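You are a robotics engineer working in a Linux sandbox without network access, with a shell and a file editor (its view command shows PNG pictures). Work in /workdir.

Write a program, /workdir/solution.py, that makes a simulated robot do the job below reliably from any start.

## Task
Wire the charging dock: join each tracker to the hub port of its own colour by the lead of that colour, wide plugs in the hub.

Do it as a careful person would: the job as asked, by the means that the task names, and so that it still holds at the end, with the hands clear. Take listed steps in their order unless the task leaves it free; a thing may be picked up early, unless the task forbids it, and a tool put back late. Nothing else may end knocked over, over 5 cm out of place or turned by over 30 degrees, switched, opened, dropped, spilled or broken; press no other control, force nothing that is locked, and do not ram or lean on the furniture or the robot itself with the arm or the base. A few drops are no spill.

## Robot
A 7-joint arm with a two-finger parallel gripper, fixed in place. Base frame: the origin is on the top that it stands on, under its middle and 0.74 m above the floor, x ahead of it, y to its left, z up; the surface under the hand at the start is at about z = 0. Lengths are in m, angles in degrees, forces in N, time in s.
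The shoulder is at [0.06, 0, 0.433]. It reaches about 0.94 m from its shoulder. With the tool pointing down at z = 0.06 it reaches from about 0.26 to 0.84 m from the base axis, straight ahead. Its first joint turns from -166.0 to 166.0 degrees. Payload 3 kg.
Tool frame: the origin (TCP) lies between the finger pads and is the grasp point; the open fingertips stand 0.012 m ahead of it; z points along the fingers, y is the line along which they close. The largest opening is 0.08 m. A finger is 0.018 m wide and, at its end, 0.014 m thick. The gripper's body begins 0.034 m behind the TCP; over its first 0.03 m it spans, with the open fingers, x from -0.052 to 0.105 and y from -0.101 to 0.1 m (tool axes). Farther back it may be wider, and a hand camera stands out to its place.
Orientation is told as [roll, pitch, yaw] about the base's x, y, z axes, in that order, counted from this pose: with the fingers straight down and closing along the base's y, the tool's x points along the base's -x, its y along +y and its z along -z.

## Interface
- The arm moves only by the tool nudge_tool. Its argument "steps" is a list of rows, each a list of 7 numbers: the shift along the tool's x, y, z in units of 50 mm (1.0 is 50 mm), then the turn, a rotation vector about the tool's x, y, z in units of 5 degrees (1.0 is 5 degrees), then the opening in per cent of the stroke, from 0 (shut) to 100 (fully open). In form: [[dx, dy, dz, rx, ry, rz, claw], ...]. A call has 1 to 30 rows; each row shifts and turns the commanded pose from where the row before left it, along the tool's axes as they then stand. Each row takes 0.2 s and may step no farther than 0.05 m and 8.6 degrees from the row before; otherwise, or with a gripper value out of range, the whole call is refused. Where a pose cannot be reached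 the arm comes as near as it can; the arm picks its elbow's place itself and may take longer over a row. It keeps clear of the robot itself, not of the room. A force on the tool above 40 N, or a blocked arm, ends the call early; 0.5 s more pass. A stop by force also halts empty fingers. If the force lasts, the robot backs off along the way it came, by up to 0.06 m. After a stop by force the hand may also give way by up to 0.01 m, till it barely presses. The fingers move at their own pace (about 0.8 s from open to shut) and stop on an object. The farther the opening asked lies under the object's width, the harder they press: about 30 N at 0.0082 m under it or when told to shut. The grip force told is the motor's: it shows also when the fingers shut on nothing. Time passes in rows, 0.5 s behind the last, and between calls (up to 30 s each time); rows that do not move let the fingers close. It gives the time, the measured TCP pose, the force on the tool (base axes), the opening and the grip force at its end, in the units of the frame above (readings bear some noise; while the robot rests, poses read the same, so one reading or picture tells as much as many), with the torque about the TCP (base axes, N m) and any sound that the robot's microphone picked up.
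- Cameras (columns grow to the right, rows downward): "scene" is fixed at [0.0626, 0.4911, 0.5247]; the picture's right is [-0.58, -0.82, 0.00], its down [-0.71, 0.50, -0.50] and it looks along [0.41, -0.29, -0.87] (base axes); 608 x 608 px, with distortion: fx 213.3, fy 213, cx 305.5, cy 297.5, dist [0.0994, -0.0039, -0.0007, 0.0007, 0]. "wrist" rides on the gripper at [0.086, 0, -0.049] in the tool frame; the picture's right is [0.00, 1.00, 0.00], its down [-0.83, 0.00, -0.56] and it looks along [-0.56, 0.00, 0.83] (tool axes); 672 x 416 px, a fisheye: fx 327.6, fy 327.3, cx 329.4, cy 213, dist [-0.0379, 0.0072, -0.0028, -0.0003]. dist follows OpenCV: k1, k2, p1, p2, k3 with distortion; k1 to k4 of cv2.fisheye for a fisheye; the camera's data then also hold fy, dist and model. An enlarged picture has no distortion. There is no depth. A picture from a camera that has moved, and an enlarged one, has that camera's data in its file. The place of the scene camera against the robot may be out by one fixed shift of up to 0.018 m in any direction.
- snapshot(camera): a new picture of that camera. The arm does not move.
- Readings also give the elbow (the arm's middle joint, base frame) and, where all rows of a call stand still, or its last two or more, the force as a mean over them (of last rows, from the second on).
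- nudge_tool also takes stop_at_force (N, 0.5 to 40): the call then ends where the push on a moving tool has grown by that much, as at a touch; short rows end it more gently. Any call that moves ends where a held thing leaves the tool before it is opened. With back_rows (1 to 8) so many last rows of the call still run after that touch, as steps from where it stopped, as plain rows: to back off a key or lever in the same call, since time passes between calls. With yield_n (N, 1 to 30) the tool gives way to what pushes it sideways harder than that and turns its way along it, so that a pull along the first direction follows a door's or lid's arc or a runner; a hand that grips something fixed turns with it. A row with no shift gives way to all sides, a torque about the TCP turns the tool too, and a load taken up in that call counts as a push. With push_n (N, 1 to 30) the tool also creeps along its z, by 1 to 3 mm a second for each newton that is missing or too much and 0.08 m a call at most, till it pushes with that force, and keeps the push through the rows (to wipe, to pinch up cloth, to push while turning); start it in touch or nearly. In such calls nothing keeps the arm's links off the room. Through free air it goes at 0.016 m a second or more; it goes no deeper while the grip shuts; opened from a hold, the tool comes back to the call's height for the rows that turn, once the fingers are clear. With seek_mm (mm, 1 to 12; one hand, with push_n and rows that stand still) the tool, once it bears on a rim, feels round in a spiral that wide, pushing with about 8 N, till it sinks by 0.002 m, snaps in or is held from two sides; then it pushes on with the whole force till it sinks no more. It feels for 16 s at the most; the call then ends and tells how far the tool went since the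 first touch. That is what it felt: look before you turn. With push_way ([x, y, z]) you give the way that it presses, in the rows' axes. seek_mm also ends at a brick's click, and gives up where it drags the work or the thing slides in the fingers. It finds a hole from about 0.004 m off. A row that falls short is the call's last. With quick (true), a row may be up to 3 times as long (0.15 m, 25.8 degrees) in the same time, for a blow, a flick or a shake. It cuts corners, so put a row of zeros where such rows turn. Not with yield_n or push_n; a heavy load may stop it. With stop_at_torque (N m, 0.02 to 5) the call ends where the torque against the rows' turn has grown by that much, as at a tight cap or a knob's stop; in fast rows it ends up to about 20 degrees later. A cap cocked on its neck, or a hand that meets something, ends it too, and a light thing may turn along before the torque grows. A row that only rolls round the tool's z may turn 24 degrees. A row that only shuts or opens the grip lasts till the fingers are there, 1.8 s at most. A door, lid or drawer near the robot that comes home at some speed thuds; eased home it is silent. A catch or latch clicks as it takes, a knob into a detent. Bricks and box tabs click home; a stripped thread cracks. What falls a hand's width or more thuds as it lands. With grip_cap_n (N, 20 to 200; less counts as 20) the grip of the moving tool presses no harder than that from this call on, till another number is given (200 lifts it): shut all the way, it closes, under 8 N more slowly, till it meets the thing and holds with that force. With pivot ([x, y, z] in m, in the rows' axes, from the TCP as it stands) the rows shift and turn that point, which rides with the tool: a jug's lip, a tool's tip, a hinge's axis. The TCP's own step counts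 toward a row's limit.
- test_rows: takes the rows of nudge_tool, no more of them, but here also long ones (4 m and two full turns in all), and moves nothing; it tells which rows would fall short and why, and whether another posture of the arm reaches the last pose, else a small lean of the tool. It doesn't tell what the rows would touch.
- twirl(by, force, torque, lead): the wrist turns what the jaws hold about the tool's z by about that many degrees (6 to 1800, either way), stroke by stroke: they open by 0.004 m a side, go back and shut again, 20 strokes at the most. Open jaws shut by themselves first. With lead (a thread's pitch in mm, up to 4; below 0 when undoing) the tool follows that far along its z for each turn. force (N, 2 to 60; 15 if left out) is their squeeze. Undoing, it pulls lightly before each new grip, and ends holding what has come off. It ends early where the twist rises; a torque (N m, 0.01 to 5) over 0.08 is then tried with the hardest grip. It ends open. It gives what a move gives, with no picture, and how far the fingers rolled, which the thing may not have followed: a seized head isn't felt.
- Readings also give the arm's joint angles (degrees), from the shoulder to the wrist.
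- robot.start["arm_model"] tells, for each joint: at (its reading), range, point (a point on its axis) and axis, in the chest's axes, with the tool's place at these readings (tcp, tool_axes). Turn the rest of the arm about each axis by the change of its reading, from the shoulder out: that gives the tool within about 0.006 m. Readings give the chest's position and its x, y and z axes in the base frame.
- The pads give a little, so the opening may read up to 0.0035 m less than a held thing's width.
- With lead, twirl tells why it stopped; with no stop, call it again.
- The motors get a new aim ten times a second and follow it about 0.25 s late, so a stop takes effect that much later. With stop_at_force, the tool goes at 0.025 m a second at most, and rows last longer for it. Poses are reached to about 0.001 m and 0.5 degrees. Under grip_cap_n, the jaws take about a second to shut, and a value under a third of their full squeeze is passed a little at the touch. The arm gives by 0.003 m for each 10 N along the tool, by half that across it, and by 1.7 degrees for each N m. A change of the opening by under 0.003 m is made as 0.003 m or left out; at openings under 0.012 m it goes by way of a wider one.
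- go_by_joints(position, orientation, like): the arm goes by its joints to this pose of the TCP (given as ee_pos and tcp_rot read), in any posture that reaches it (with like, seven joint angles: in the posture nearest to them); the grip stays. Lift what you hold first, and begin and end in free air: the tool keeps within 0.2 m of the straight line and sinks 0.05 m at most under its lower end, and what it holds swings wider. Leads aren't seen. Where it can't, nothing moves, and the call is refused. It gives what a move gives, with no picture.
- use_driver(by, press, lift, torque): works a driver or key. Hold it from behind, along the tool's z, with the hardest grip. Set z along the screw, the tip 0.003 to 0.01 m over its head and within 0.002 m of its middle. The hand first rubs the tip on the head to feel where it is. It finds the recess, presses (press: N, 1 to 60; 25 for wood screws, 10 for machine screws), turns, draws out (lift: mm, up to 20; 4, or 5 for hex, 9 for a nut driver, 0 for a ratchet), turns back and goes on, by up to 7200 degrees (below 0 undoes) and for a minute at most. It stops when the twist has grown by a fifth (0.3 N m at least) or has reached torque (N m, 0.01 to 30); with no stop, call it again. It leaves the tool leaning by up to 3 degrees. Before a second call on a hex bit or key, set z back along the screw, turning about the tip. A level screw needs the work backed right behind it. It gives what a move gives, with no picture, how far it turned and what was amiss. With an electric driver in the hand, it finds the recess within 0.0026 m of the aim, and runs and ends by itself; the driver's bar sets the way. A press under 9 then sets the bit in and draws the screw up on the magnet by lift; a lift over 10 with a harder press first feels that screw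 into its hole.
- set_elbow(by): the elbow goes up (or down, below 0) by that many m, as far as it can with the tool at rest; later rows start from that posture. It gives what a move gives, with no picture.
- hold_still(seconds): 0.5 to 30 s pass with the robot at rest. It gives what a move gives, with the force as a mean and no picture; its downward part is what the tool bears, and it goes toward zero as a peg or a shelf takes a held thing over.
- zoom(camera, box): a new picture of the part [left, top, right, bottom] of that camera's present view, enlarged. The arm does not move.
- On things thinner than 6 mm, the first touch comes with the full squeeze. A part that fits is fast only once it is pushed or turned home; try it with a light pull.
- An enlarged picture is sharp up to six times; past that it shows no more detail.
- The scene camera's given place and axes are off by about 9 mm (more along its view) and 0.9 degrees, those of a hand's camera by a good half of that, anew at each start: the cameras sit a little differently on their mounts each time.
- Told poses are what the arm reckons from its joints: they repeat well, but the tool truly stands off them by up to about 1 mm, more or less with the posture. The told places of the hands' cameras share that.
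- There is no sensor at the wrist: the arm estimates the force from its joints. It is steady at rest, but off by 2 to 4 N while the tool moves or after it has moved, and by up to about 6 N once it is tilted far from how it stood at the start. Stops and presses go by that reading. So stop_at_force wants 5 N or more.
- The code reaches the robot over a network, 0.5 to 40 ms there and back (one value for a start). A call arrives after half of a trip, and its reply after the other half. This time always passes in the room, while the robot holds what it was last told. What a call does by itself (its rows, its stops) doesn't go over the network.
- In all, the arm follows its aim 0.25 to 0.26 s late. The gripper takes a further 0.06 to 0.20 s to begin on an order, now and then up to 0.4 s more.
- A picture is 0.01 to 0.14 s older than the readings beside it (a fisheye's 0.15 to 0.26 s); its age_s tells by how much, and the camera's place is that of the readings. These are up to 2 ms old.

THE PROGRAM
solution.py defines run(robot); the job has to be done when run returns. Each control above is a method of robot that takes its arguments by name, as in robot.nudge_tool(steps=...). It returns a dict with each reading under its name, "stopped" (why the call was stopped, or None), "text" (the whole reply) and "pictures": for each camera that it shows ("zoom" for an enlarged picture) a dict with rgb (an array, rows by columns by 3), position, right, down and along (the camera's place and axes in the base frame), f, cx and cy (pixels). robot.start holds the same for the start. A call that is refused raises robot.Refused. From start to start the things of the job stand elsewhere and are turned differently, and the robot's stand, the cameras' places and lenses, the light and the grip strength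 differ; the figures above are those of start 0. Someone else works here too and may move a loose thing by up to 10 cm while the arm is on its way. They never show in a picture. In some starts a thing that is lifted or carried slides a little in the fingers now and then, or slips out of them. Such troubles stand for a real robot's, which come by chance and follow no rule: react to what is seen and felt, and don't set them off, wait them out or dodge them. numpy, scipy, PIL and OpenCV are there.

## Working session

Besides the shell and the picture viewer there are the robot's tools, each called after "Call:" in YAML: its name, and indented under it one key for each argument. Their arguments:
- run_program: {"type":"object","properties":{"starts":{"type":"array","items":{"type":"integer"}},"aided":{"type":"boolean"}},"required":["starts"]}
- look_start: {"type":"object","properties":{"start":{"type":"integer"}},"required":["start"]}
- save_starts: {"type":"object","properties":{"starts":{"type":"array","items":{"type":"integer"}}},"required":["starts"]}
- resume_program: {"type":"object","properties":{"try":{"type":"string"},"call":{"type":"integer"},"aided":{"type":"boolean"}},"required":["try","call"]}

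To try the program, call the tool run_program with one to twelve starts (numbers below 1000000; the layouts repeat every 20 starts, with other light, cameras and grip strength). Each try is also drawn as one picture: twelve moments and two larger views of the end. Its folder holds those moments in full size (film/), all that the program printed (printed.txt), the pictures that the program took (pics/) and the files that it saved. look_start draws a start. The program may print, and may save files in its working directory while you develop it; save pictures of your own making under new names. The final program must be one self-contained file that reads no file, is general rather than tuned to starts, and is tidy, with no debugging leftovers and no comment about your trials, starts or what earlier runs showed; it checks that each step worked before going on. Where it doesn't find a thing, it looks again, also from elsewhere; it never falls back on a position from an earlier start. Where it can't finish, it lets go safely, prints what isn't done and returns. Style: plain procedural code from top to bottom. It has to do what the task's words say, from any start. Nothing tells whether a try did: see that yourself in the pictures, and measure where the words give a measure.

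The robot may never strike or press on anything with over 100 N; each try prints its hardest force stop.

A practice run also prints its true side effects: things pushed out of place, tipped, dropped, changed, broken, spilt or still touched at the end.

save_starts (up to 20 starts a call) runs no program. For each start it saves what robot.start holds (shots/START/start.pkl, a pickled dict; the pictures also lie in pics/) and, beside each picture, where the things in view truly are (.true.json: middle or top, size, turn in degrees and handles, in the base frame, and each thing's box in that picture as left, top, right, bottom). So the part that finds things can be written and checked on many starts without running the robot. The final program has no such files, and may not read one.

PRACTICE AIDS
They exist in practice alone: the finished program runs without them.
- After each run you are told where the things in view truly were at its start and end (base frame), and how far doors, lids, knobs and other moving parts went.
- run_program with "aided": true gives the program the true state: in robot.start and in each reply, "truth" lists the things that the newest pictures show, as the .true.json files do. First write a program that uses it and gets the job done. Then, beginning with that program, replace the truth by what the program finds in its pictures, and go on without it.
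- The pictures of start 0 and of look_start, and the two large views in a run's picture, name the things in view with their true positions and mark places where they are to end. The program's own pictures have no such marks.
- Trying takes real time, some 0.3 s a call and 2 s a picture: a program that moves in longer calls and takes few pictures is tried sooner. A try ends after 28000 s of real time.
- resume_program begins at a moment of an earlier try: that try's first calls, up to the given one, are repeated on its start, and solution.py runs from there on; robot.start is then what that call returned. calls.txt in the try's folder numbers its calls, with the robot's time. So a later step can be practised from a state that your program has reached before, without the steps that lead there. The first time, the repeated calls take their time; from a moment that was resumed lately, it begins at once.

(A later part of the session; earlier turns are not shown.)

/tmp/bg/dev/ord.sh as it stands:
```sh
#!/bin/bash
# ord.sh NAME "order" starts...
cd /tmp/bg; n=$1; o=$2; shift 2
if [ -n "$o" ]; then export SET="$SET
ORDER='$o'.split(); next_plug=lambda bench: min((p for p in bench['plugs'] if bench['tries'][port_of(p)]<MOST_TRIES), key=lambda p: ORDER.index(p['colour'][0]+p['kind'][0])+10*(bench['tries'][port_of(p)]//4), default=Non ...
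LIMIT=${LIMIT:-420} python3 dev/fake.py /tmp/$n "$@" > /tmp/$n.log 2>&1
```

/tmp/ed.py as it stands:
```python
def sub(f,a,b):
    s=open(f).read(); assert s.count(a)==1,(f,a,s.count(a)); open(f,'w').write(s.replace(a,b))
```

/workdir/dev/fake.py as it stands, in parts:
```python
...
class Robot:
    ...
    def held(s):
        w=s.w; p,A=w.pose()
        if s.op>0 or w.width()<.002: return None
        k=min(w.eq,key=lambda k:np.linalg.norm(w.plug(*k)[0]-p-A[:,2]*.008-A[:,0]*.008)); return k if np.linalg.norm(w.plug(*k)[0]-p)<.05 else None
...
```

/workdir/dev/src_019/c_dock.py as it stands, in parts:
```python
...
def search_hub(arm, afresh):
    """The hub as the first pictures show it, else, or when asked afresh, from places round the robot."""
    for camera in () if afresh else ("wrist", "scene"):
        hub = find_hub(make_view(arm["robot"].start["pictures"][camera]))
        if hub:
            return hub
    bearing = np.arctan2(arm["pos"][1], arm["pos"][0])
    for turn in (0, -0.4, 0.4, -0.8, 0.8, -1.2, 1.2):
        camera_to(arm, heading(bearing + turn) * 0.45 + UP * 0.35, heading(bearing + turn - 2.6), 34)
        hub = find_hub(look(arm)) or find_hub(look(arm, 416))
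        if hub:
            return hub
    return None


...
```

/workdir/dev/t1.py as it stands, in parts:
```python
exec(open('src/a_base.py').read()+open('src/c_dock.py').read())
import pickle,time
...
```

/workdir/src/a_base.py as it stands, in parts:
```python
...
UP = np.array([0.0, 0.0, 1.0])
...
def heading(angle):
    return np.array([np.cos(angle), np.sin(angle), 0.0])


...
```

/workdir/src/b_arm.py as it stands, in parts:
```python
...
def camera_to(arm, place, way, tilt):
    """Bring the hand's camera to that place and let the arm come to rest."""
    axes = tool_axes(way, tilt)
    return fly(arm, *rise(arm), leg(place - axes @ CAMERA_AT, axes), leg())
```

```bash
cd /workdir && cat src/g_run.py dev/harness.py
```

```text
# ---------------------------------------------------------------- handling plugs

def let_go(arm, least=0.012):
    """Open just enough, draw back from the plug's shoulder, and lift the fingers straight up."""
    move(arm, leg(opening=max(arm["width"] + 0.004, least)))
    back = arm["aim"] - 0.002 * unit(arm["aim_axes"][:, 0] * (1, 1, 0))
    fly(arm, leg(back), leg(back + 0.014 * UP, step=0.007), leg(above(back), step=0.025))


def come_down(arm, tip, axes, opening=None):
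    """Lower the fingertips to a place, feeling the way over the last part. Gives the height by which they fell short."""
    place = tcp_of(tip, axes)
    hover = above(place, CARRY_Z if beyond_the_dock(tip, axes) else max(0.057, place[2] + 0.025))
    if not fly(arm, *rise(arm), leg(above(place), axes, opening, step=0.035), leg(hover, step=0.02)):
        return np.inf
    move(arm, leg(place, step=0.005), stop_at_force=7)
    miss = arm["pos"] - place
    return miss[2] if np.linalg.norm(miss[:2]) < 0.003 else np.inf


def holds_as_meant(arm, bench, plug, hold):
    """Whether the fingers' width is that of the part that they were to close on, with nothing caught beside it."""
    widths = [BODY[kind][0] for kind in missing(bench, plug["colour"])]
    spans = {"body": [(width - 0.0018, width + 0.0004) for width in widths], "collar": [(0.0035, 0.0062)],
             "any": [(0.0004, width + 0.0004) for width in widths], "cord": [(0.0004, 0.003)]}
    return any(least < arm["width"] < most for least, most in spans.get(hold, ()))


def roll_flat(arm, grip):
    """Roll a plug off its edge and into the gap between the fingers, where its cord can't twist it back.

    The higher finger's edge stands on the plug and draws it aside and down, till the lower finger is on the bench."""
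    level = tool_axes(heading(grip["yaw"]), grip["tilt"])
    top = arm["aim"] + FINGERTIP * arm["aim_axes"][:, 2] - 0.002 * UP
    low = above(top + grip["draw"], (grip["opening"] / 2 + FINGER_THICKNESS) * np.sin(np.radians(abs(grip["roll"]))) - 0.002)
    move(arm, *[leg(tcp_of(tip, grip["axes"]), grip["axes"], step=0.002) for tip in (top, top + grip["draw"] / 2, low)],
         leg(tcp_of(above(low, -0.0005), level), level, rows=4), stop_at_force=22)


def take(arm, bench, plug, grip):
    """Close the fingers on a plug and draw it clear. False, with the hand up again, where they hold nothing or too much."""
    left = come_down(arm, grip["tip"] + grip["run-in"], grip["axes"], grip["opening"])
    sweeps = np.linalg.norm(grip["run-in"]) > 0.005
    if left < (0.016 if grip["hold"] == "rolling" else (0.002 if sweeps else 0.0045) * (1 if bench["tries"][port_of(plug)] < 4 else 3)):
        if grip["hold"] == "rolling":
            roll_flat(arm, grip)
        elif grip["run-in"].any():
            move(arm, leg(tcp_of(grip["tip"], grip["axes"]) + UP * max(left, 0), grip["axes"], step=0.005), stop_at_force=10)
        move(arm, leg(opening=0))
        grip["tip"] = arm["pos"] + FINGERTIP * arm["axes"][:, 2]
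        if grip["hold"] in ("body", "any") and abs(arm["width"] - 0.0084) < 0.0006:
            plug["on edge"], grip["hold"] = True, "any"
        if grip["hold"] == "rolling" and holds_as_meant(arm, bench, plug, "body"):
            grip["hold"] = "body"
        if holds_as_meant(arm, bench, plug, grip["hold"]):
            if move(arm, *[leg(arm["aim"] + shift, step=0.005) for shift in grip["way out"]], stop_at_force=10):
                return True
        print("take failed", round(left * 1000, 1), arm["width"])  #dbg
        move(arm, leg(opening=max(grip["opening"], arm["width"] + 0.004)))
    else: print("take failed", round(left * 1000, 1))  #dbg
    fly(arm, leg(arm["aim"] + 0.014 * UP, step=0.007), leg(above(arm["aim"]), step=0.02))
    return False


def crowding(bench, colour, places):
    """How much the other leads and plugs would be in the way of a plug of that colour at each of these places."""
    crowd = cv2.blur(np.max([layer * (0.4 if name == colour else 1) for name, layer in bench["map"].items()], 0), (46, 56))
    return [30 * sample(crowd, (np.array([[x, y + 0.005]]) - MAP_CORNER) / MAP_CELL)[0]
            + sum(covering(bench, name, (x, y)) for name in COLOURS if len(seats(bench, name)) == 2)
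            + sum(3 * np.exp(-(np.linalg.norm(other["pose"][:2] - (x, y)) / 0.035) ** 2) for other in bench["plugs"])
            for x, y in places]


def free_spots(arm, bench, plug, grip):
    """Poses (x, y, yaw) for laying a plug down, the best first: clear of other leads, and where its own cord lets it lie.

    The plug stays on its side of its mate, as each crossing of the two twists the cord."""
    colour, side = plug["colour"], bench["curl"] * (1 if plug["kind"] == "wide" else -1)
    ends = seats(bench, colour) + [other["pose"][0] for other in bench["plugs"] if other["colour"] == colour]
    end = ends[0] if ends else plug["pose"][0] - 0.06 * side
    if side * (plug["pose"][0] - end) < -0.03:
        side = -side
    used = max(grip["cord"], 0.03)
    chance = np.random.default_rng(bench["tries"][port_of(plug)])
    places = [(x, y) for x in np.arange(-0.26, 0.24, 0.015) for y in (0.06, 0.08, 0.10, 0.12, 0.145, 0.17) if -0.13 < side * (x - end) < 0.22]
    spots = []
    for (x, y), price in zip(places, crowding(bench, colour, places)):
        gap = side * (x - end)
        price += 0.6 * chance.random() + 6 * np.linalg.norm(plug["pose"][:2] - (x, y)) + 3 * abs(x - bench["ports"][port_of(plug)]) \
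            + 3 * np.exp(-(gap / 0.04) ** 2) + np.interp(gap, (-0.13, 0.05), (5, 0)) + 3 * (plug["on edge"] and y < 0.1)
        splay = np.arctan2(x - end - 0.06 * side, 0.13)
        for turn in np.arange(-3, 4) * 0.3:
            behind = np.array([x, y, 0]) + (COLLAR_END - used) * heading(WAY_YAW + turn)
            spare = slack(bench, colour, behind, used)
            if behind[1] < 0.24 and spare > 0:
                spots.append((price + abs(turn - splay) + 0.5 * abs(turn) + 25 * max(0.08 - spare, 0), x, y, WAY_YAW + turn))
    return [spot[1:] for spot in sorted(spots)]


def put_down(arm, bench, plug, grip):
    """Lay the held plug on a free part of the bench. One that dangles by its cord is turned only once it is there."""
    height = max(grip["tip"][2] - plug["pose"][2] + LYING_Z, 0)
    askew = plug["pose"][3] - grip["yaw"]
    if grip["hold"] == "cord":
        reach = spin(-grip["yaw"] * UP) @ (plug["pose"][:3] - grip["tip"])
    else:
        askew = np.pi * round(askew / np.pi)
        reach = -grip["place"] * heading(askew)
    tip, axes = above(arm["aim"] + FINGERTIP * arm["aim_axes"][:, 2], height), arm["aim_axes"]
    refused = set()
    for x, y, yaw in free_spots(arm, bench, plug, grip):
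        to = above(np.array([x, y, 0]) - spin((yaw - askew) * UP) @ reach, height)
        to_axes = tool_axes(heading(yaw - askew), grip["tilt"], grip["roll"] * (grip["hold"] != "body"))
        if yaw in refused or not hand_clear(arm, bench, to, to_axes, 0.022):
            continue
        if in_reach(arm, (above(arm["aim"]), arm["aim_axes"]), (above(to), to_axes), (tcp_of(to, to_axes), to_axes)):
            plug = dict(plug, pose=np.array([x, y, LYING_Z, yaw, 0]))
            tip, axes = to, to_axes
            break
        refused.add(yaw)
    print("put down", (plug["pose"][:2] * 1000).round(), round((np.degrees(plug["pose"][3]) + 270) % 360 - 180))  #dbg
    if grip["hold"] == "cord":
        fly(arm, *rise(arm), leg(above(tip), step=0.02))
    come_down(arm, tip, axes)
    let_go(arm, 0.012 if grip["hold"] == "cord" else 0.022)
    bench["plugs"].append(plug)
    bench["moved"] = port_of(plug)


def carry(arm, bench, to, axes):
    """Lift the held plug and bring the hand to a pose. Past seated leads it goes nose first, so that they slide off its cord."""
    start = above(arm["aim"])
    slanted = spin(UP * np.sign(to[0] - start[0])) @ axes
    by_way_of = [(start + 0.25 * (to - start), slanted), (to, slanted)]
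    if len(bench["seated"]) < 2 or abs(to[0] - start[0]) < 0.08 \
            or not in_reach(arm, (start, arm["aim_axes"]), *by_way_of, (to, axes)):
        by_way_of = []
    return fly(arm, leg(start, step=0.02), *[leg(*pose, step=0.03) for pose in by_way_of], leg(to, axes, step=0.03), leg())


def see_in_hand(arm, bench, plug, expected, doubted):
    """The kind and pose of the held plug, which should be near the expected pose. None where no picture shows it.

    It is taken to lie level, unless that is doubted or the picture plainly tells otherwise."""
    view = look(arm, 200, (330, 290))
    white = plug["colour"] == "white"
    evidence = lead_evidence(view, 0.085)["light" if white else plug["colour"]]
    plainly = 0 if doubted else 0.3 if white else 0.07
    fits = []
    for kind in missing(bench, plug["colour"]):
        if arm["width"] < 0.009 or abs(arm["width"] - BODY[kind][0]) < 0.002:
            outline = plug_outline(*BODY[kind], 0.0004 * (arm["width"] > 0.009))
            gaps = (0.002, 0.001, 0.0005, 0.0003)
            score, level = fit_plug(view, evidence, outline, expected, level_play(0.0015, 0.005, 0.05), gaps, 0.002, white)
            free_score, free = fit_plug(view, evidence, outline, level, np.diag([0.001, 0.004, 0.004, 0.04, 0.15]), gaps, 0.004, white)
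            print("in hand", kind, round(score, 2), ((level - expected) * 1000).round(1), round(free_score, 2), ((free - expected) * 1000).round(1))  #dbg
            fits.append((free_score, kind, free) if free_score > score + plainly else (score, kind, level))
    score, kind, pose = max(fits, key=lambda fit: fit[0], default=(0, None, None))
    return (kind, pose) if score > 0.6 and abs(pose[4]) < 0.3 else None


def line_up(arm, bench, port, pose):
    """The tool's place and axes with the held plug home in the port, and the plug's middle from the TCP then.

    The nose is set a little high, as it dips under the push, or as nearly so as the hand has room for. None where it has none."""
    for pitch in (0.04, 0, *np.clip(pose[4], (-0.05, -0.1), (0.07, 0.1))):
        turn = plug_frames(np.r_[0, 0, 0, WAY_YAW, pitch]).T @ plug_frames(pose)
        offset, axes = turn @ (pose[:3] - arm["pos"]), turn @ arm["axes"]
        home = np.array([bench["ports"][port], SEATED_Y, PORT_Z - pitch * SEATED_Y]) - offset
        if hand_clear(arm, bench, home + FINGERTIP * axes[:, 2], axes, arm["width"]):
            return home, axes, offset
    return None


def collar_grip(arm, bench, pose):
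    """The grip on the collar of a plug that sits in its port at this pose, with the fingers as upright as there is room for."""
    way = heading(pose[3])
    tip = pose[:3] + COLLAR_HOLD * way - 0.008 * UP
    tilt = next((tilt for tilt in (5, 11, 17) if hand_clear(arm, bench, tip + 0.008 * WAY, tool_axes(WAY, tilt - 3), 0.005)), 23)
    return {"hold": "collar", "place": COLLAR_HOLD, "tilt": tilt, "roll": 0, "yaw": pose[3], "axes": tool_axes(way, tilt),
            "opening": 0.015, "tip": tip, "run-in": -0.002 * way, "cord": 0.0, "way out": []}


def press(arm, travel=0.017):
    """Press the held plug into its port, hard, and ease off again. Tells whether it snapped home.

    The hand is led a little down and nose up, against the way in which the arm gives."""
    onward = leg(arm["aim"] + travel * (WAY - 0.12 * UP), spin(3 * travel * NOSE_UP) @ arm["aim_axes"], step=0.003)
    still_pushing = move(arm, onward, stop_at_force=34)
    snapped = "snap" in arm["heard"]
    print("press", snapped, still_pushing, arm["width"], arm["reply"]["force"])  #dbg
    if still_pushing:
        move(arm, leg(arm["pos"], arm["axes"]))
    return snapped


def push_home(arm, bench, plug, hold, home, unsure):
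    """From just before the port, press the plug in; home is where the TCP would then be. Where it doesn't snap, press on its shoulder.

    Where its line is unsure it feels for the port first. One that doesn't sink then may yet sit in a stiff port's mouth.
    Tells whether the plug went in, and whether it was heard to snap."""
    farthest, axes = TIP[plug["kind"]] - SEATED_Y - 0.002, arm["aim_axes"]
    if unsure:
        move(arm, leg(rows=3), push_n=25, seek_mm=3.5, push_way=(axes.T @ WAY).tolist())
        arm["aim"], arm["aim_axes"] = arm["pos"], arm["axes"]
        short = arm["pos"][1] - home[1]
        print("seek", arm["heard"], round(short * 1000, 1), arm["reply"].get("the tool went since the first touch"))  #dbg
        if "snap" in arm["heard"] or short < -0.005:
            return short > -0.005, short > -0.005
        if short > farthest - 0.0005:
            move(arm, leg(home - short * WAY, axes, step=0.001))
    if press(arm, arm["aim"][1] - home[1] + (0.004 if hold == "body" else 0.012)):
        return True, True
    short = arm["pos"][1] - home[1] + 0.0005
    print("short", round(short * 1000, 1))  #dbg
    if not -0.005 < short < farthest:
        return False, False
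    if hold == "body":
        grip = collar_grip(arm, bench, home_pose(bench, port_of(plug)) + (0, farthest, 0, 0, 0))
        move(arm, leg(opening=arm["width"] + 0.004))
        move(arm, leg(tcp_of(grip["tip"], grip["axes"]), grip["axes"], step=0.007), leg(rows=2), leg(opening=0))
    return True, holds_as_meant(arm, bench, plug, "collar") and press(arm)


def plug_in(arm, bench, plug, grip):
    """Carry the held plug to its port, push it home, let go and look. False, still holding it, where it didn't go in."""
    axes = carry_axes(grip)
    home = tcp_of(seated_tip(bench, plug, grip), axes)
    if not carry(arm, bench, above(home - 0.04 * WAY), axes):
        return False
    offset = home_pose(bench, port_of(plug))[:3] - home
    for attempt in range(3):
        seen = holds_as_meant(arm, bench, plug, grip["hold"]) and see_in_hand(arm, bench, plug, np.r_[arm["pos"] + offset, WAY_YAW, 0], attempt == 1)
        if not seen:
            plug["on edge"] = grip["hold"] == "collar"
            return False
        plug["kind"], pose = seen
        lined_up = line_up(arm, bench, port_of(plug), pose)
        if not lined_up:
            return False
        home, axes, offset = lined_up
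        before = home - WAY * (TIP[plug["kind"]] - SEATED_Y + 0.0025)
        if fly(arm, leg(before - 0.006 * WAY + 0.02 * UP, axes, step=0.02), leg(before - 0.004 * WAY, step=0.008), leg(before)):
            went_in, snapped = push_home(arm, bench, plug, grip["hold"], home, attempt > 0 or abs(pose[4]) > 0.03)
            if went_in:
                let_go(arm)
                bench["limits"][port_of(plug)] = 0.0
                confirm_seat(arm, bench, port_of(plug), snapped)
                return True
        fly(arm, leg(before - 0.004 * WAY, axes, step=0.006), leg(above(home - 0.04 * WAY), step=0.02), leg())
    return False


def deliver(arm, bench, plug, grip):
    """Bring the held plug into its port if it is held for that, else to a better place on the bench."""
    bench["plugs"] = [other for other in bench["plugs"] if port_of(other) != port_of(plug)]
    if grip["hold"] in ("body", "collar") and plug_in(arm, bench, plug, grip):
        return
    if arm["width"] > 0.0004:
        put_down(arm, bench, plug, grip)
    else:
        let_go(arm)


def handle(arm, bench, port, plug):
    """One try at a loose plug. One that doesn't show, or shows badly and was missed last time, is sought along its cord."""
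    bench["tries"][port] += 1
    bench["moved"] = None
    doubtful = plug is None or (plug["score"] < 0.6 and len(bench["missed"][port]) % 2)
    seen = guess_plug(arm, bench, port) if doubtful else inspect(arm, bench, plug)
    if seen:
        plug, view, evidence = seen
        print("=====", plug["colour"], plug["kind"], round(plug["score"], 2), (plug["pose"][:2] * 1000).round(1), round((np.degrees(plug["pose"][3]) + 270) % 360 - 180), plug["on edge"], round(plug["wideness"], 2))  #dbg
        grip = plan_grip(arm, bench, plug, view, evidence)
        if grip and grip["hold"] == "cord":
            follow_arch(arm, bench, plug, grip, view)
        if grip and take(arm, bench, plug, grip):
            bench["missed"][port] = []
            deliver(arm, bench, plug, grip)
        else:
            bench["missed"][port].append(grip)
            bench["moved"] = port if grip and grip["hold"] == "rolling" else None


def reseat(arm, bench, port):
    """One try at a plug that isn't known to be home: press it in, or on every third try draw it out and plug it in anew.

    Where the fingers missed it, it may droop from its port; then it is taken lower down and laid on the bench."""
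    pose = look_at_seat(arm, bench, port)
    bench["reseated"][port] += 1
    if port not in bench["proud"]:
        return
    print("=====", *port, "proud")  #dbg
    bench["seated"].remove(port)
    droop = 0.008 * (len(bench["missed"][port]) % 3)
    plug = {"colour": port[0], "kind": port[1], "pose": pose - (0, 0, droop, 0, 0), "score": 1.0, "on edge": False, "wideness": 0.0}
    grip = collar_grip(arm, bench, plug["pose"])
    snapped = False
    if take(arm, bench, plug, grip):
        bench["missed"][port] = []
        straight = above(np.array([bench["ports"][port], arm["aim"][1]]), arm["aim"][2])
        move(arm, leg(straight, tool_axes(WAY, grip["tilt"]), step=0.003))
        if droop or bench["reseated"][port] % 3 == 0:
            bench["proud"].remove(port)
            fly(arm, leg(arm["aim"] - 0.02 * WAY, step=0.005))
            deliver(arm, bench, plug, dict(grip, hold="any") if droop else grip)
            return
        snapped = press(arm)
        let_go(arm)
    else:
        bench["missed"][port].append(grip)
    confirm_seat(arm, bench, port, snapped)


def find_ports(arm):
    """The ports' places, measured anew where the first pictures of the dock don't agree."""
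    for afresh in (False, True, True):
        hub = search_hub(arm, afresh)
        ports = hub and measure_dock(arm, hub)
        if ports:
            return ports
    return None


def first_look(arm, ports):
    """What is known of the bench after one look over it. Curl tells on which side of the narrow plugs the wide ones lie."""
    bench = {"ports": ports, "seated": set(), "proud": set(), "limits": {}, "plugs": [], "tries": dict.fromkeys(ports, 0),
             "reseated": dict.fromkeys(ports, 0), "missed": {port: [] for port in ports}, "moved": None,
             "map": {colour: np.zeros(MAP_SHAPE, np.float32) for colour in COLOURS}}
    survey(arm, bench)
    places = {port_of(plug): plug["pose"][0] for plug in bench["plugs"]}
    gaps = [x - places.get(mate_of(port), x) for port, x in places.items() if port[1] == "wide"]
    return dict(bench, curl=1 if sum(gaps) >= 0 else -1)


def run(robot):
    arm = {"robot": robot, "mount": np.zeros(7), "opening": 0.08, "origin": np.zeros(3), "frame": np.eye(3), "popped": False}
    note(arm, robot.start)
    ports = find_ports(arm)
    if ports is None:
        print("Not done: the dock's ports were not found, so no lead is plugged in.")
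        return
    print(ports)  #dbg
    arm["opening"] = 0.022
    bench = first_look(arm, ports)
    surveys, checked = 0, False
    for _ in range(MOST_STEPS):
        proud = [port for port in sorted(bench["proud"]) if bench["reseated"][port] < MOST_RESEATS]
        lost = [port for port in lost_ports(bench) if bench["tries"][port] < MOST_TRIES]
        plug = next_plug(bench)
        if arm["popped"] or not (plug or proud or checked):
            check_seats(arm, bench)
            checked = True
        elif lost and surveys < (1 if plug else 2):
            survey(arm, bench, closely=surveys > 0)
            surveys += 1
        elif proud or plug or lost:
            seated = len(bench["seated"])
            if proud:
                reseat(arm, bench, proud[0])
            else:
                handle(arm, bench, port_of(plug) if plug else min(lost, key=bench["tries"].get), plug)
            checked = False
            if len(bench["seated"]) != seated or not bench["plugs"]:
                surveys = 0
        else:
            break
        if arm["reply"]["t"] > LIMIT: break  #dbg
    fly(arm, *rise(arm), leg(np.array([0.0, 0.15, 0.18]), tool_axes(WAY, 30)))
    look(arm)  #dbg
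    left = [f"{kind} {colour}" for colour, kind in ports if (colour, kind) not in bench["seated"] - bench["proud"]]
    print("Not done: these plugs are not in their ports: " + ", ".join(left) if left else "All five leads are plugged in.")
LIMIT = 700  #dbg


import pickle as _pickle, time as _time
_inner = run
np.set_printoptions(suppress=True, linewidth=200, legacy='1.25')
LOG = []
class _Spy:
    def __init__(s, robot):
        s._r = robot; s.start = robot.start; s.Refused = robot.Refused; s.n = 0; s.truth = {}
        s.f = open('log.pkl', 'wb'); _pickle.dump(('start', {}, robot.start), s.f); s.keep(robot.start)
    def keep(s, r):
        for t in r.get('truth', []) or []: s.truth[t['name']] = t
    def __getattr__(s, name):
        f = getattr(s._r, name)
        def call(**kw):
            r = f(**kw); s.n += 1; s.keep(r)
            q = dict(r); q['pictures'] = {c: {k: v for k, v in p.items() if k != 'rgb'} for c, p in r.get('pictures', {}).items()}
            _pickle.dump((name, kw, q), s.f); s.f.flush()
            if 'ee_pos' in r:
                print('  #%d' % s.n, r['t'], r['ee_pos'], r['tcp_rot'], 'F', r['force'], 'w', r['gripper_width'], r['grasp_force'], [round(j) for j in r['joint angles']], r.get('heard', ''), r['stopped'] or '', file=s.out)
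            else: print('  #%d' % s.n, name, kw if name != 'test_rows' else r['text'], file=s.out)
            s.out.flush()
            return r
        return call
def run(robot):
    import builtins
    spy = _Spy(robot); spy.out = open('trace.txt', 'w'); plain = builtins.print
    def both(*a, **k):
        if 'file' in k: return plain(*a, **k)
        plain(*a, file=spy.out); spy.out.flush()
        if str(a[0]).startswith(('Not', 'All')): plain(*a)
    globals()['print'] = both
    t0 = _time.time()
    try: _inner(spy)
    finally: plain('real s', round(_time.time() - t0), 'cpu', round(_time.process_time(), 1))
```

```bash
cd /workdir && cat /tmp/ed.py; cat dev/ord.sh; grep -n "seek_mm" dev/fake.py; grep -h calibration runs/019*/trace.txt | awk 'NR%2==0' ; ls runs | tail -12
```

```text
def sub(f,a,b):
    s=open(f).read(); assert s.count(a)==1,(f,a,s.count(a)); open(f,'w').write(s.replace(a,b))
#!/bin/bash
# ord.sh NAME "order" starts...
cd /workdir; n=$1; o=$2; shift 2
if [ -n "$o" ]; then export SET="$SET
ORDER='$o'.split(); next_plug=lambda bench: min((p for p in bench['plugs'] if bench['tries'][port_of(p)]<MOST_TRIES), key=lambda p: ORDER.index(p['colour'][0]+p['kind'][0])+10*(bench['tries'][port_of(p)]//4), default=None)"; fi
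LIMIT=${LIMIT:-420} python3 dev/fake.py /tmp/$n "$@" > /tmp/$n.log 2>&1
33:    def nudge_tool(s,steps,stop_at_force=None,push_n=None,seek_mm=None,push_way=None,**o):
35:        if seek_mm:
calibration [-2.75  2.33 -4.37 -0.25 -3.02  0.58 23.51] [274.75 270.73  -0.35  -2.22] 0.28 [60, 60, 63, 204, 204, 28, 50]
calibration [-1.41 -4.55  3.22 -8.6   3.38 -0.5   1.42] [324.71 220.96   0.23   0.65] 0.31 [60, 60, 69, 204, 204, 28, 40]
calibration [ -3.59   1.37  -7.18  -8.37  -1.99 -14.39  -2.48] [274.63 221.75  -0.7    3.39] 0.34 [60, 60, 64, 208, 209, 30, 54]
calibration [-0.91  1.86 -7.42 -0.87  5.18  5.49 12.2 ] [374.44 270.23  -0.1   -2.15] 0.37 [60, 60, 57, 204, 210, 50, 47]
calibration [-5.87 -3.76  0.85 -1.39  8.16 -0.45  7.59] [374.99 271.72   0.12  -1.03] 0.44 [60, 60, 87, 202, 204, 38, 45]
calibration [-0.66  0.35  2.14 -6.97  0.68 -4.34  1.5 ] [375.76 271.17   0.21  -0.64] 0.4 [60, 60, 61, 204, 204, 43, 40]
018_start65
018_start68
018_start73
018_start79
019_start82
019_start83
019_start88
019_start91
019_start93
019_start98
020_start82
021_start82
```

```bash
cd /workdir && sed -n '/def nudge_tool/,$p' dev/fake.py
```

```text
    def nudge_tool(s,steps,stop_at_force=None,push_n=None,seek_mm=None,push_way=None,**o):
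        assert 1<=len(steps)<=30; w=s.w; s.t+=.5; d=w.d
        if seek_mm:
            s.t+=3; k=s.held(); q,e=s.near_port(k) if k else (None,None)
            if q is None or q!=k:
                w.run(.2); print('   [no port]',k,q); return s.rep()
            w.run(.2,d.ctrl[:6]+np.r_[e*[1,0,1],0,0,0]); p,R=w.plug(*k)
            w.run(.5,d.ctrl[:6]+np.r_[0,.0138-p[1],0,0,0,0],stop=lambda:np.linalg.norm(w.force())>15); w.run(.1); p,R=w.plug(*k); s.p,s.A=w.pose()
            if p[1]<.0155:
                w.fresh=k; w.m.site_quat[w.m.site('s'+k[0]+k[1]).id]=Rot.from_matrix(Rot.from_euler('z',-90,degrees=True).as_matrix()*[1,np.sign(R[2,2]),np.sign(R[2,2])]).as_quat(scalar_first=True)
                d.eq_active[w.eq[k]]=1; site=w.m.site_pos[w.m.site('s'+k[0]+k[1]).id]; site[1]=.014
                if w.rg.random()<float(os.environ.get('STIFF',0)): s.stiff.add(k); site[1]=.017; w.run(.2,d.ctrl[:6]+np.r_[0,.003,0,0,0,0]); s.p,s.A=w.pose()
                else: w.heard+='snap'; s.stiff.discard(k)
                w.run(.1); return s.rep('it sank')
            d.ctrl[:6]=w.six(s.p,s.A); return s.rep('it sank')
        if stop_at_force and stop_at_force>30:
            k=s.held(); s.t+=2
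            if k in s.stiff and w.rg.random()<.6: s.stiff.discard(k); w.m.site_pos[w.m.site('s'+k[0]+k[1]).id][1]=.014; w.fresh=k; w.heard+='snap'; w.run(.2,d.ctrl[:6]-np.r_[0,.003,0,0,0,0]); s.p,s.A=w.pose()
            return s.rep('the force on the tool changed')
        P=[]; p,A=s.p,s.A
        for r in steps:
            r=np.array(r); assert np.linalg.norm(r[:3])<=1.0001 and np.linalg.norm(r[3:6])*5<=8.6 and 0<=r[6]<=100.001,r
            p=p+A@r[:3]*.05; A=A@Rot.from_rotvec(np.radians(r[3:6]*5)).as_matrix(); P.append((p,A,r[6]*.0008,np.linalg.norm(r[:3])*.05))
        F0=w.force(); lim=lambda:np.linalg.norm(w.force())>40 or (stop_at_force and np.linalg.norm(w.force()-F0)>stop_at_force)
        shut=s.op>0 and steps[-1][6]==0
        if steps[0][6]>0: w.pinch(False)
        had=s.op==0 and w.width()>.003; ran=False; sink=np.zeros(3)
        for p,A,op,dist in P:
            T=max(.2,dist/.025) if stop_at_force else .2
            if dist<1e-6 and abs(op-s.op)>1e-4: T=max(.2,abs(op-w.width())*10+.25)
            s.t+=T; s.op=op; here=d.qpos[w.q+2]
            if min(here,p[2])>.08 and not w.touching() and w.calm>.4: w.jump(p,A,op); s.p,s.A=p,A; continue
            if push_n: way=A@np.array(push_way if push_way is not None else [0,0,1]); sink=sink+way*np.clip(push_n-w.force()@way,-8,8)*.0002; p=p+sink
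            ran=True; w.calm=0 if w.touching() else w.calm+T
            if not w.run(T*(.5 if stop_at_force else 1),w.six(p,A),op,lim):
                print('   [touch]',*{(w.m.body(w.m.geom_bodyid[c.geom[0]]).name,w.m.body(w.m.geom_bodyid[c.geom[1]]).name,tuple((c.pos*1000).round().tolist())) for c in d.contact if set(c.geom)&w.hg}); f=np.linalg.norm(w.force()); s.hard=max(s.hard,f); s.p,s.A=w.pose(); w.run(.15,w.six(s.p,s.A)); return s.rep('the force on the tool changed' if f<40 else 'passed its limit')
            s.p,s.A=p,A
            if had and op==0 and w.width()<.001: return s.rep('the held thing left the tool')
        if ran: w.run(.2,w=s.op)
        if shut: h=w.pinch(True); s.has=bool(h); print('   [held]',*h)
        w.fresh=getattr(w,'fresh',None) if s.op==0 else None
        return s.rep()
    def snapshot(s,camera): return {'pictures':{'wrist':s.zoom(camera,[128,0,544,416])['pictures']['zoom']}}
    def zoom(s,camera,box):
        p,A=s.w.pose(); c=p+A@np.array([0.0855,0.0,-0.0495]); A=A@CAX; dx,dy=((box[0]+box[2])/2-330)/327,((box[1]+box[3])/2-213)/327; A=A@Rot.from_rotvec([-dy,dx,0]).as_matrix(); f=336/np.tan((box[2]-box[0])/2/327)
        def proj(Q): q=(Q-c)@A; return q[:,:2]/np.maximum(q[:,2:],1e-3)*f+335.5,q[:,2]
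        s.t+=.7; return {'pictures':{'zoom':dict(position=c+s.o,right=A[:,0],down=A[:,1],along=A[:,2],f=f,cx=335.5,cy=335.5,rgb=s.w.paint(proj,c,(672,672),f))}}
World.calm=1
def one(out,n,code):
    t0=time.time(); G={}
    with open(f'{out}/{n}.txt','w',buffering=1) as f, contextlib.redirect_stdout(f):
        r=Robot(n); exec(compile(code,'solution.py','exec'),G); G["LIMIT"]=int(os.environ.get("LIMIT",1200)); exec(os.environ.get("SET",""),G)
        G['find_ports']=lambda arm:(G['work_from'](arm,r.o,np.eye(3)),dict(PORTS))[1]
        def in_hand(arm,bench,plug,expected,*_):
            for k in G['missing'](bench,plug['colour']):
                p,R=r.w.plug(plug['colour'],k); pose=np.r_[p,np.arctan2(R[1,0],R[0,0]),np.arcsin(R[2,0])]; e=pose-expected
                if np.linalg.norm(e[:3])<.014 and abs(e[3])<.25 and abs(e[4])<.45 and abs(R[2,1])<.3: print('in hand',k,(e*1000).round(1)); return k,pose+r.w.rg.normal(size=5)*[.0003,.001,.001,.01,.02]
        G['see_in_hand']=in_hand
        def shot(label):
            im=r.w.top()[:,:,::-1].copy(); cv2.putText(im,f'{len(r.film)} {label}',(5,282),0,.6,(0,0,0),2); r.film.append(im)
        def pr(*a,**k):
            if str(a[0]).startswith('====='): shot(f'{a[1]} {a[2]}'); a=(a[0],len(r.film)-1)+a[1:]
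            print(*a,**k)
        G['print']=pr; err=''
        try: G['run'](r)
        except Exception: traceback.print_exc(file=f); err='ERROR'
        shot('end')
    F=r.film; pickle.dump([cv2.imencode('.png',i)[1] for i in F],open(f'{out}/{n}.pkl','wb'))
    left=[c[0]+k[0] for (c,k),e in r.w.eq.items() if not r.w.d.eq_active[e] or (c,k) in r.stiff]
    print(n,'OK ' if not left else 'FAIL '+' '.join(left),err,'ops',len(F)-1,'pops',r.pops,'t %.0f hard %.0f cpu %.0f'%(r.t,r.hard,time.time()-t0),flush=True)
if __name__=='__main__':
    out=sys.argv[1]; os.makedirs(out,exist_ok=True); code=''.join(open(f).read() for f in sorted(glob.glob('src/[a-z]_*.py'))); open(out+'/code.py','w').write(code)
    from multiprocessing import Pool
    with Pool(2,maxtasksperchild=1) as p: p.starmap(one,[(out,int(n),code) for n in sys.argv[2:]],1)
```

```bash
cd /workdir && python3 - <<'E'
import sys; sys.path.insert(0,'/tmp')
from ed import sub
sub('src/c_dock.py','''    bearing = np.arctan2(arm["pos"][1], arm["pos"][0])
    for turn in (0, -0.4, 0.4, -0.8, 0.8, -1.2, 1.2):
        camera_to(arm, heading(bearing + turn) * 0.45 + UP * 0.35, heading(bearing + turn - 2.6), 34)''','''    toward = np.arctan2(arm["pos"][1], arm["pos"][0])
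    for turn in (0, -0.4, 0.4, -0.8, 0.8, -1.2, 1.2):
        camera_to(arm, heading(toward + turn) * 0.45 + UP * 0.35, heading(toward + turn - 2.6), 34)''')
sub('dev/fake.py','''        if seek_mm:
''','''        if seek_mm or (stop_at_force and stop_at_force>30 and s.held() and not d.eq_active[w.eq[s.held()]]):
''')
E
sed -n 1,32p dev/fake.py; dev/mk.sh; mkdir -p dev/src_022 && cp src/* dev/src_022/
(STIFF=0.1 LIMIT=900 dev/ord.sh s22 '' 0 1 2 3 &) ; sleep 5; cat /tmp/s22.log
```

```text
"""Run the program's sources on my own cable model. usage: fake.py OUTDIR START..."""
import sys; sys.path.insert(0,'dev')
import os; os.environ['OMP_NUM_THREADS']=os.environ['OPENBLAS_NUM_THREADS']='1'
from phys import *
import contextlib,traceback
np.set_printoptions(suppress=True,linewidth=170,legacy='1.25')
class Robot:
    Refused=Exception; has=False
    def __init__(s,n):
        rg=np.random.default_rng(n); f=rg.uniform(.8,1.25) if n>=20 else 1
        s.w=w=World(n,seed=n//20*n,EI=PAR['EI']*f); s.o=np.array([w.hx,w.fy,0]); s.p,s.A=w.pose(); s.t=0; s.n=0; s.op=.03; s.film=[]; s.hard=0; s.stiff=set(); s.start=s.rep(); s.pops=0
    def rep(s,stopped=None,quiet=False):
        w=s.w; p,A=w.pose(); F=w.force(); s.n+=1; wd=w.width(); wd=wd-.0007 if s.op==0 and wd>.008 else wd-.0008 if s.op==0 and wd>.004 else max(wd-.002,.0015*s.has) if s.op==0 else wd
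        r=dict(t=round(s.t,1),ee_pos=(p+s.o).tolist(),tcp_rot=Rot.from_matrix(A@TD).as_euler('xyz',degrees=True).tolist(),force=F.tolist(),gripper_width=round(wd,4),stopped=stopped,text='')
        if w.heard: r['heard']=w.heard; s.pops+=w.heard.count('pop')
        print('  #%d %.0f'%(s.n,s.t),(p*1000).round(1),np.round(r['tcp_rot']),'F',F.round(),'w',round(wd*1000,1),w.heard,stopped or ''); w.heard=''; return r
    def test_rows(s,steps):
        A=s.A; ok=True; h=None
        for r in steps:
            A=A@Rot.from_rotvec(np.radians(np.array(r[3:6])*5)).as_matrix(); g=np.degrees(np.arctan2(A[1,0],A[0,0]))
            h=(g+252)%360-252 if h is None else h+(g-h+180)%360-180; ok&=-215<h<65
        return {'text':'every row is in reach' if ok else 'would fall short'}
    def held(s):
        w=s.w; p,A=w.pose()
        if s.op>0 or w.width()<.002: return None
        k=min(w.eq,key=lambda k:np.linalg.norm(w.plug(*k)[0]-p-A[:,2]*.008-A[:,0]*.008)); return k if np.linalg.norm(w.plug(*k)[0]-p)<.05 else None
    def near_port(s,k):
        w=s.w; p,R=w.plug(*k); tip=p+R[:,0]*TP[k[1]]
        for q,u in PORTS.items():
            e=np.array([u,0,.034])-tip
            if q[1]==k[1] and np.hypot(e[0],e[2])<.0037 and e[1]>-.008 and R[1,0]<-.975 and abs(R[2,2])>.96: return q,e
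        return None,None
1544 solution.py
```

```bash
cd /workdir && sleep 420; cat /tmp/s22.log; grep -c . /tmp/s22/*.txt; grep -A12 Traceback /tmp/s22/*.txt | head -40
```

```text
0 OK   ops 16 pops 0 t 325 hard 10 cpu 210
1 OK   ops 13 pops 0 t 295 hard 0 cpu 213
/tmp/s22/0.txt:281
/tmp/s22/1.txt:241
/tmp/s22/2.txt:300
/tmp/s22/3.txt:278
```

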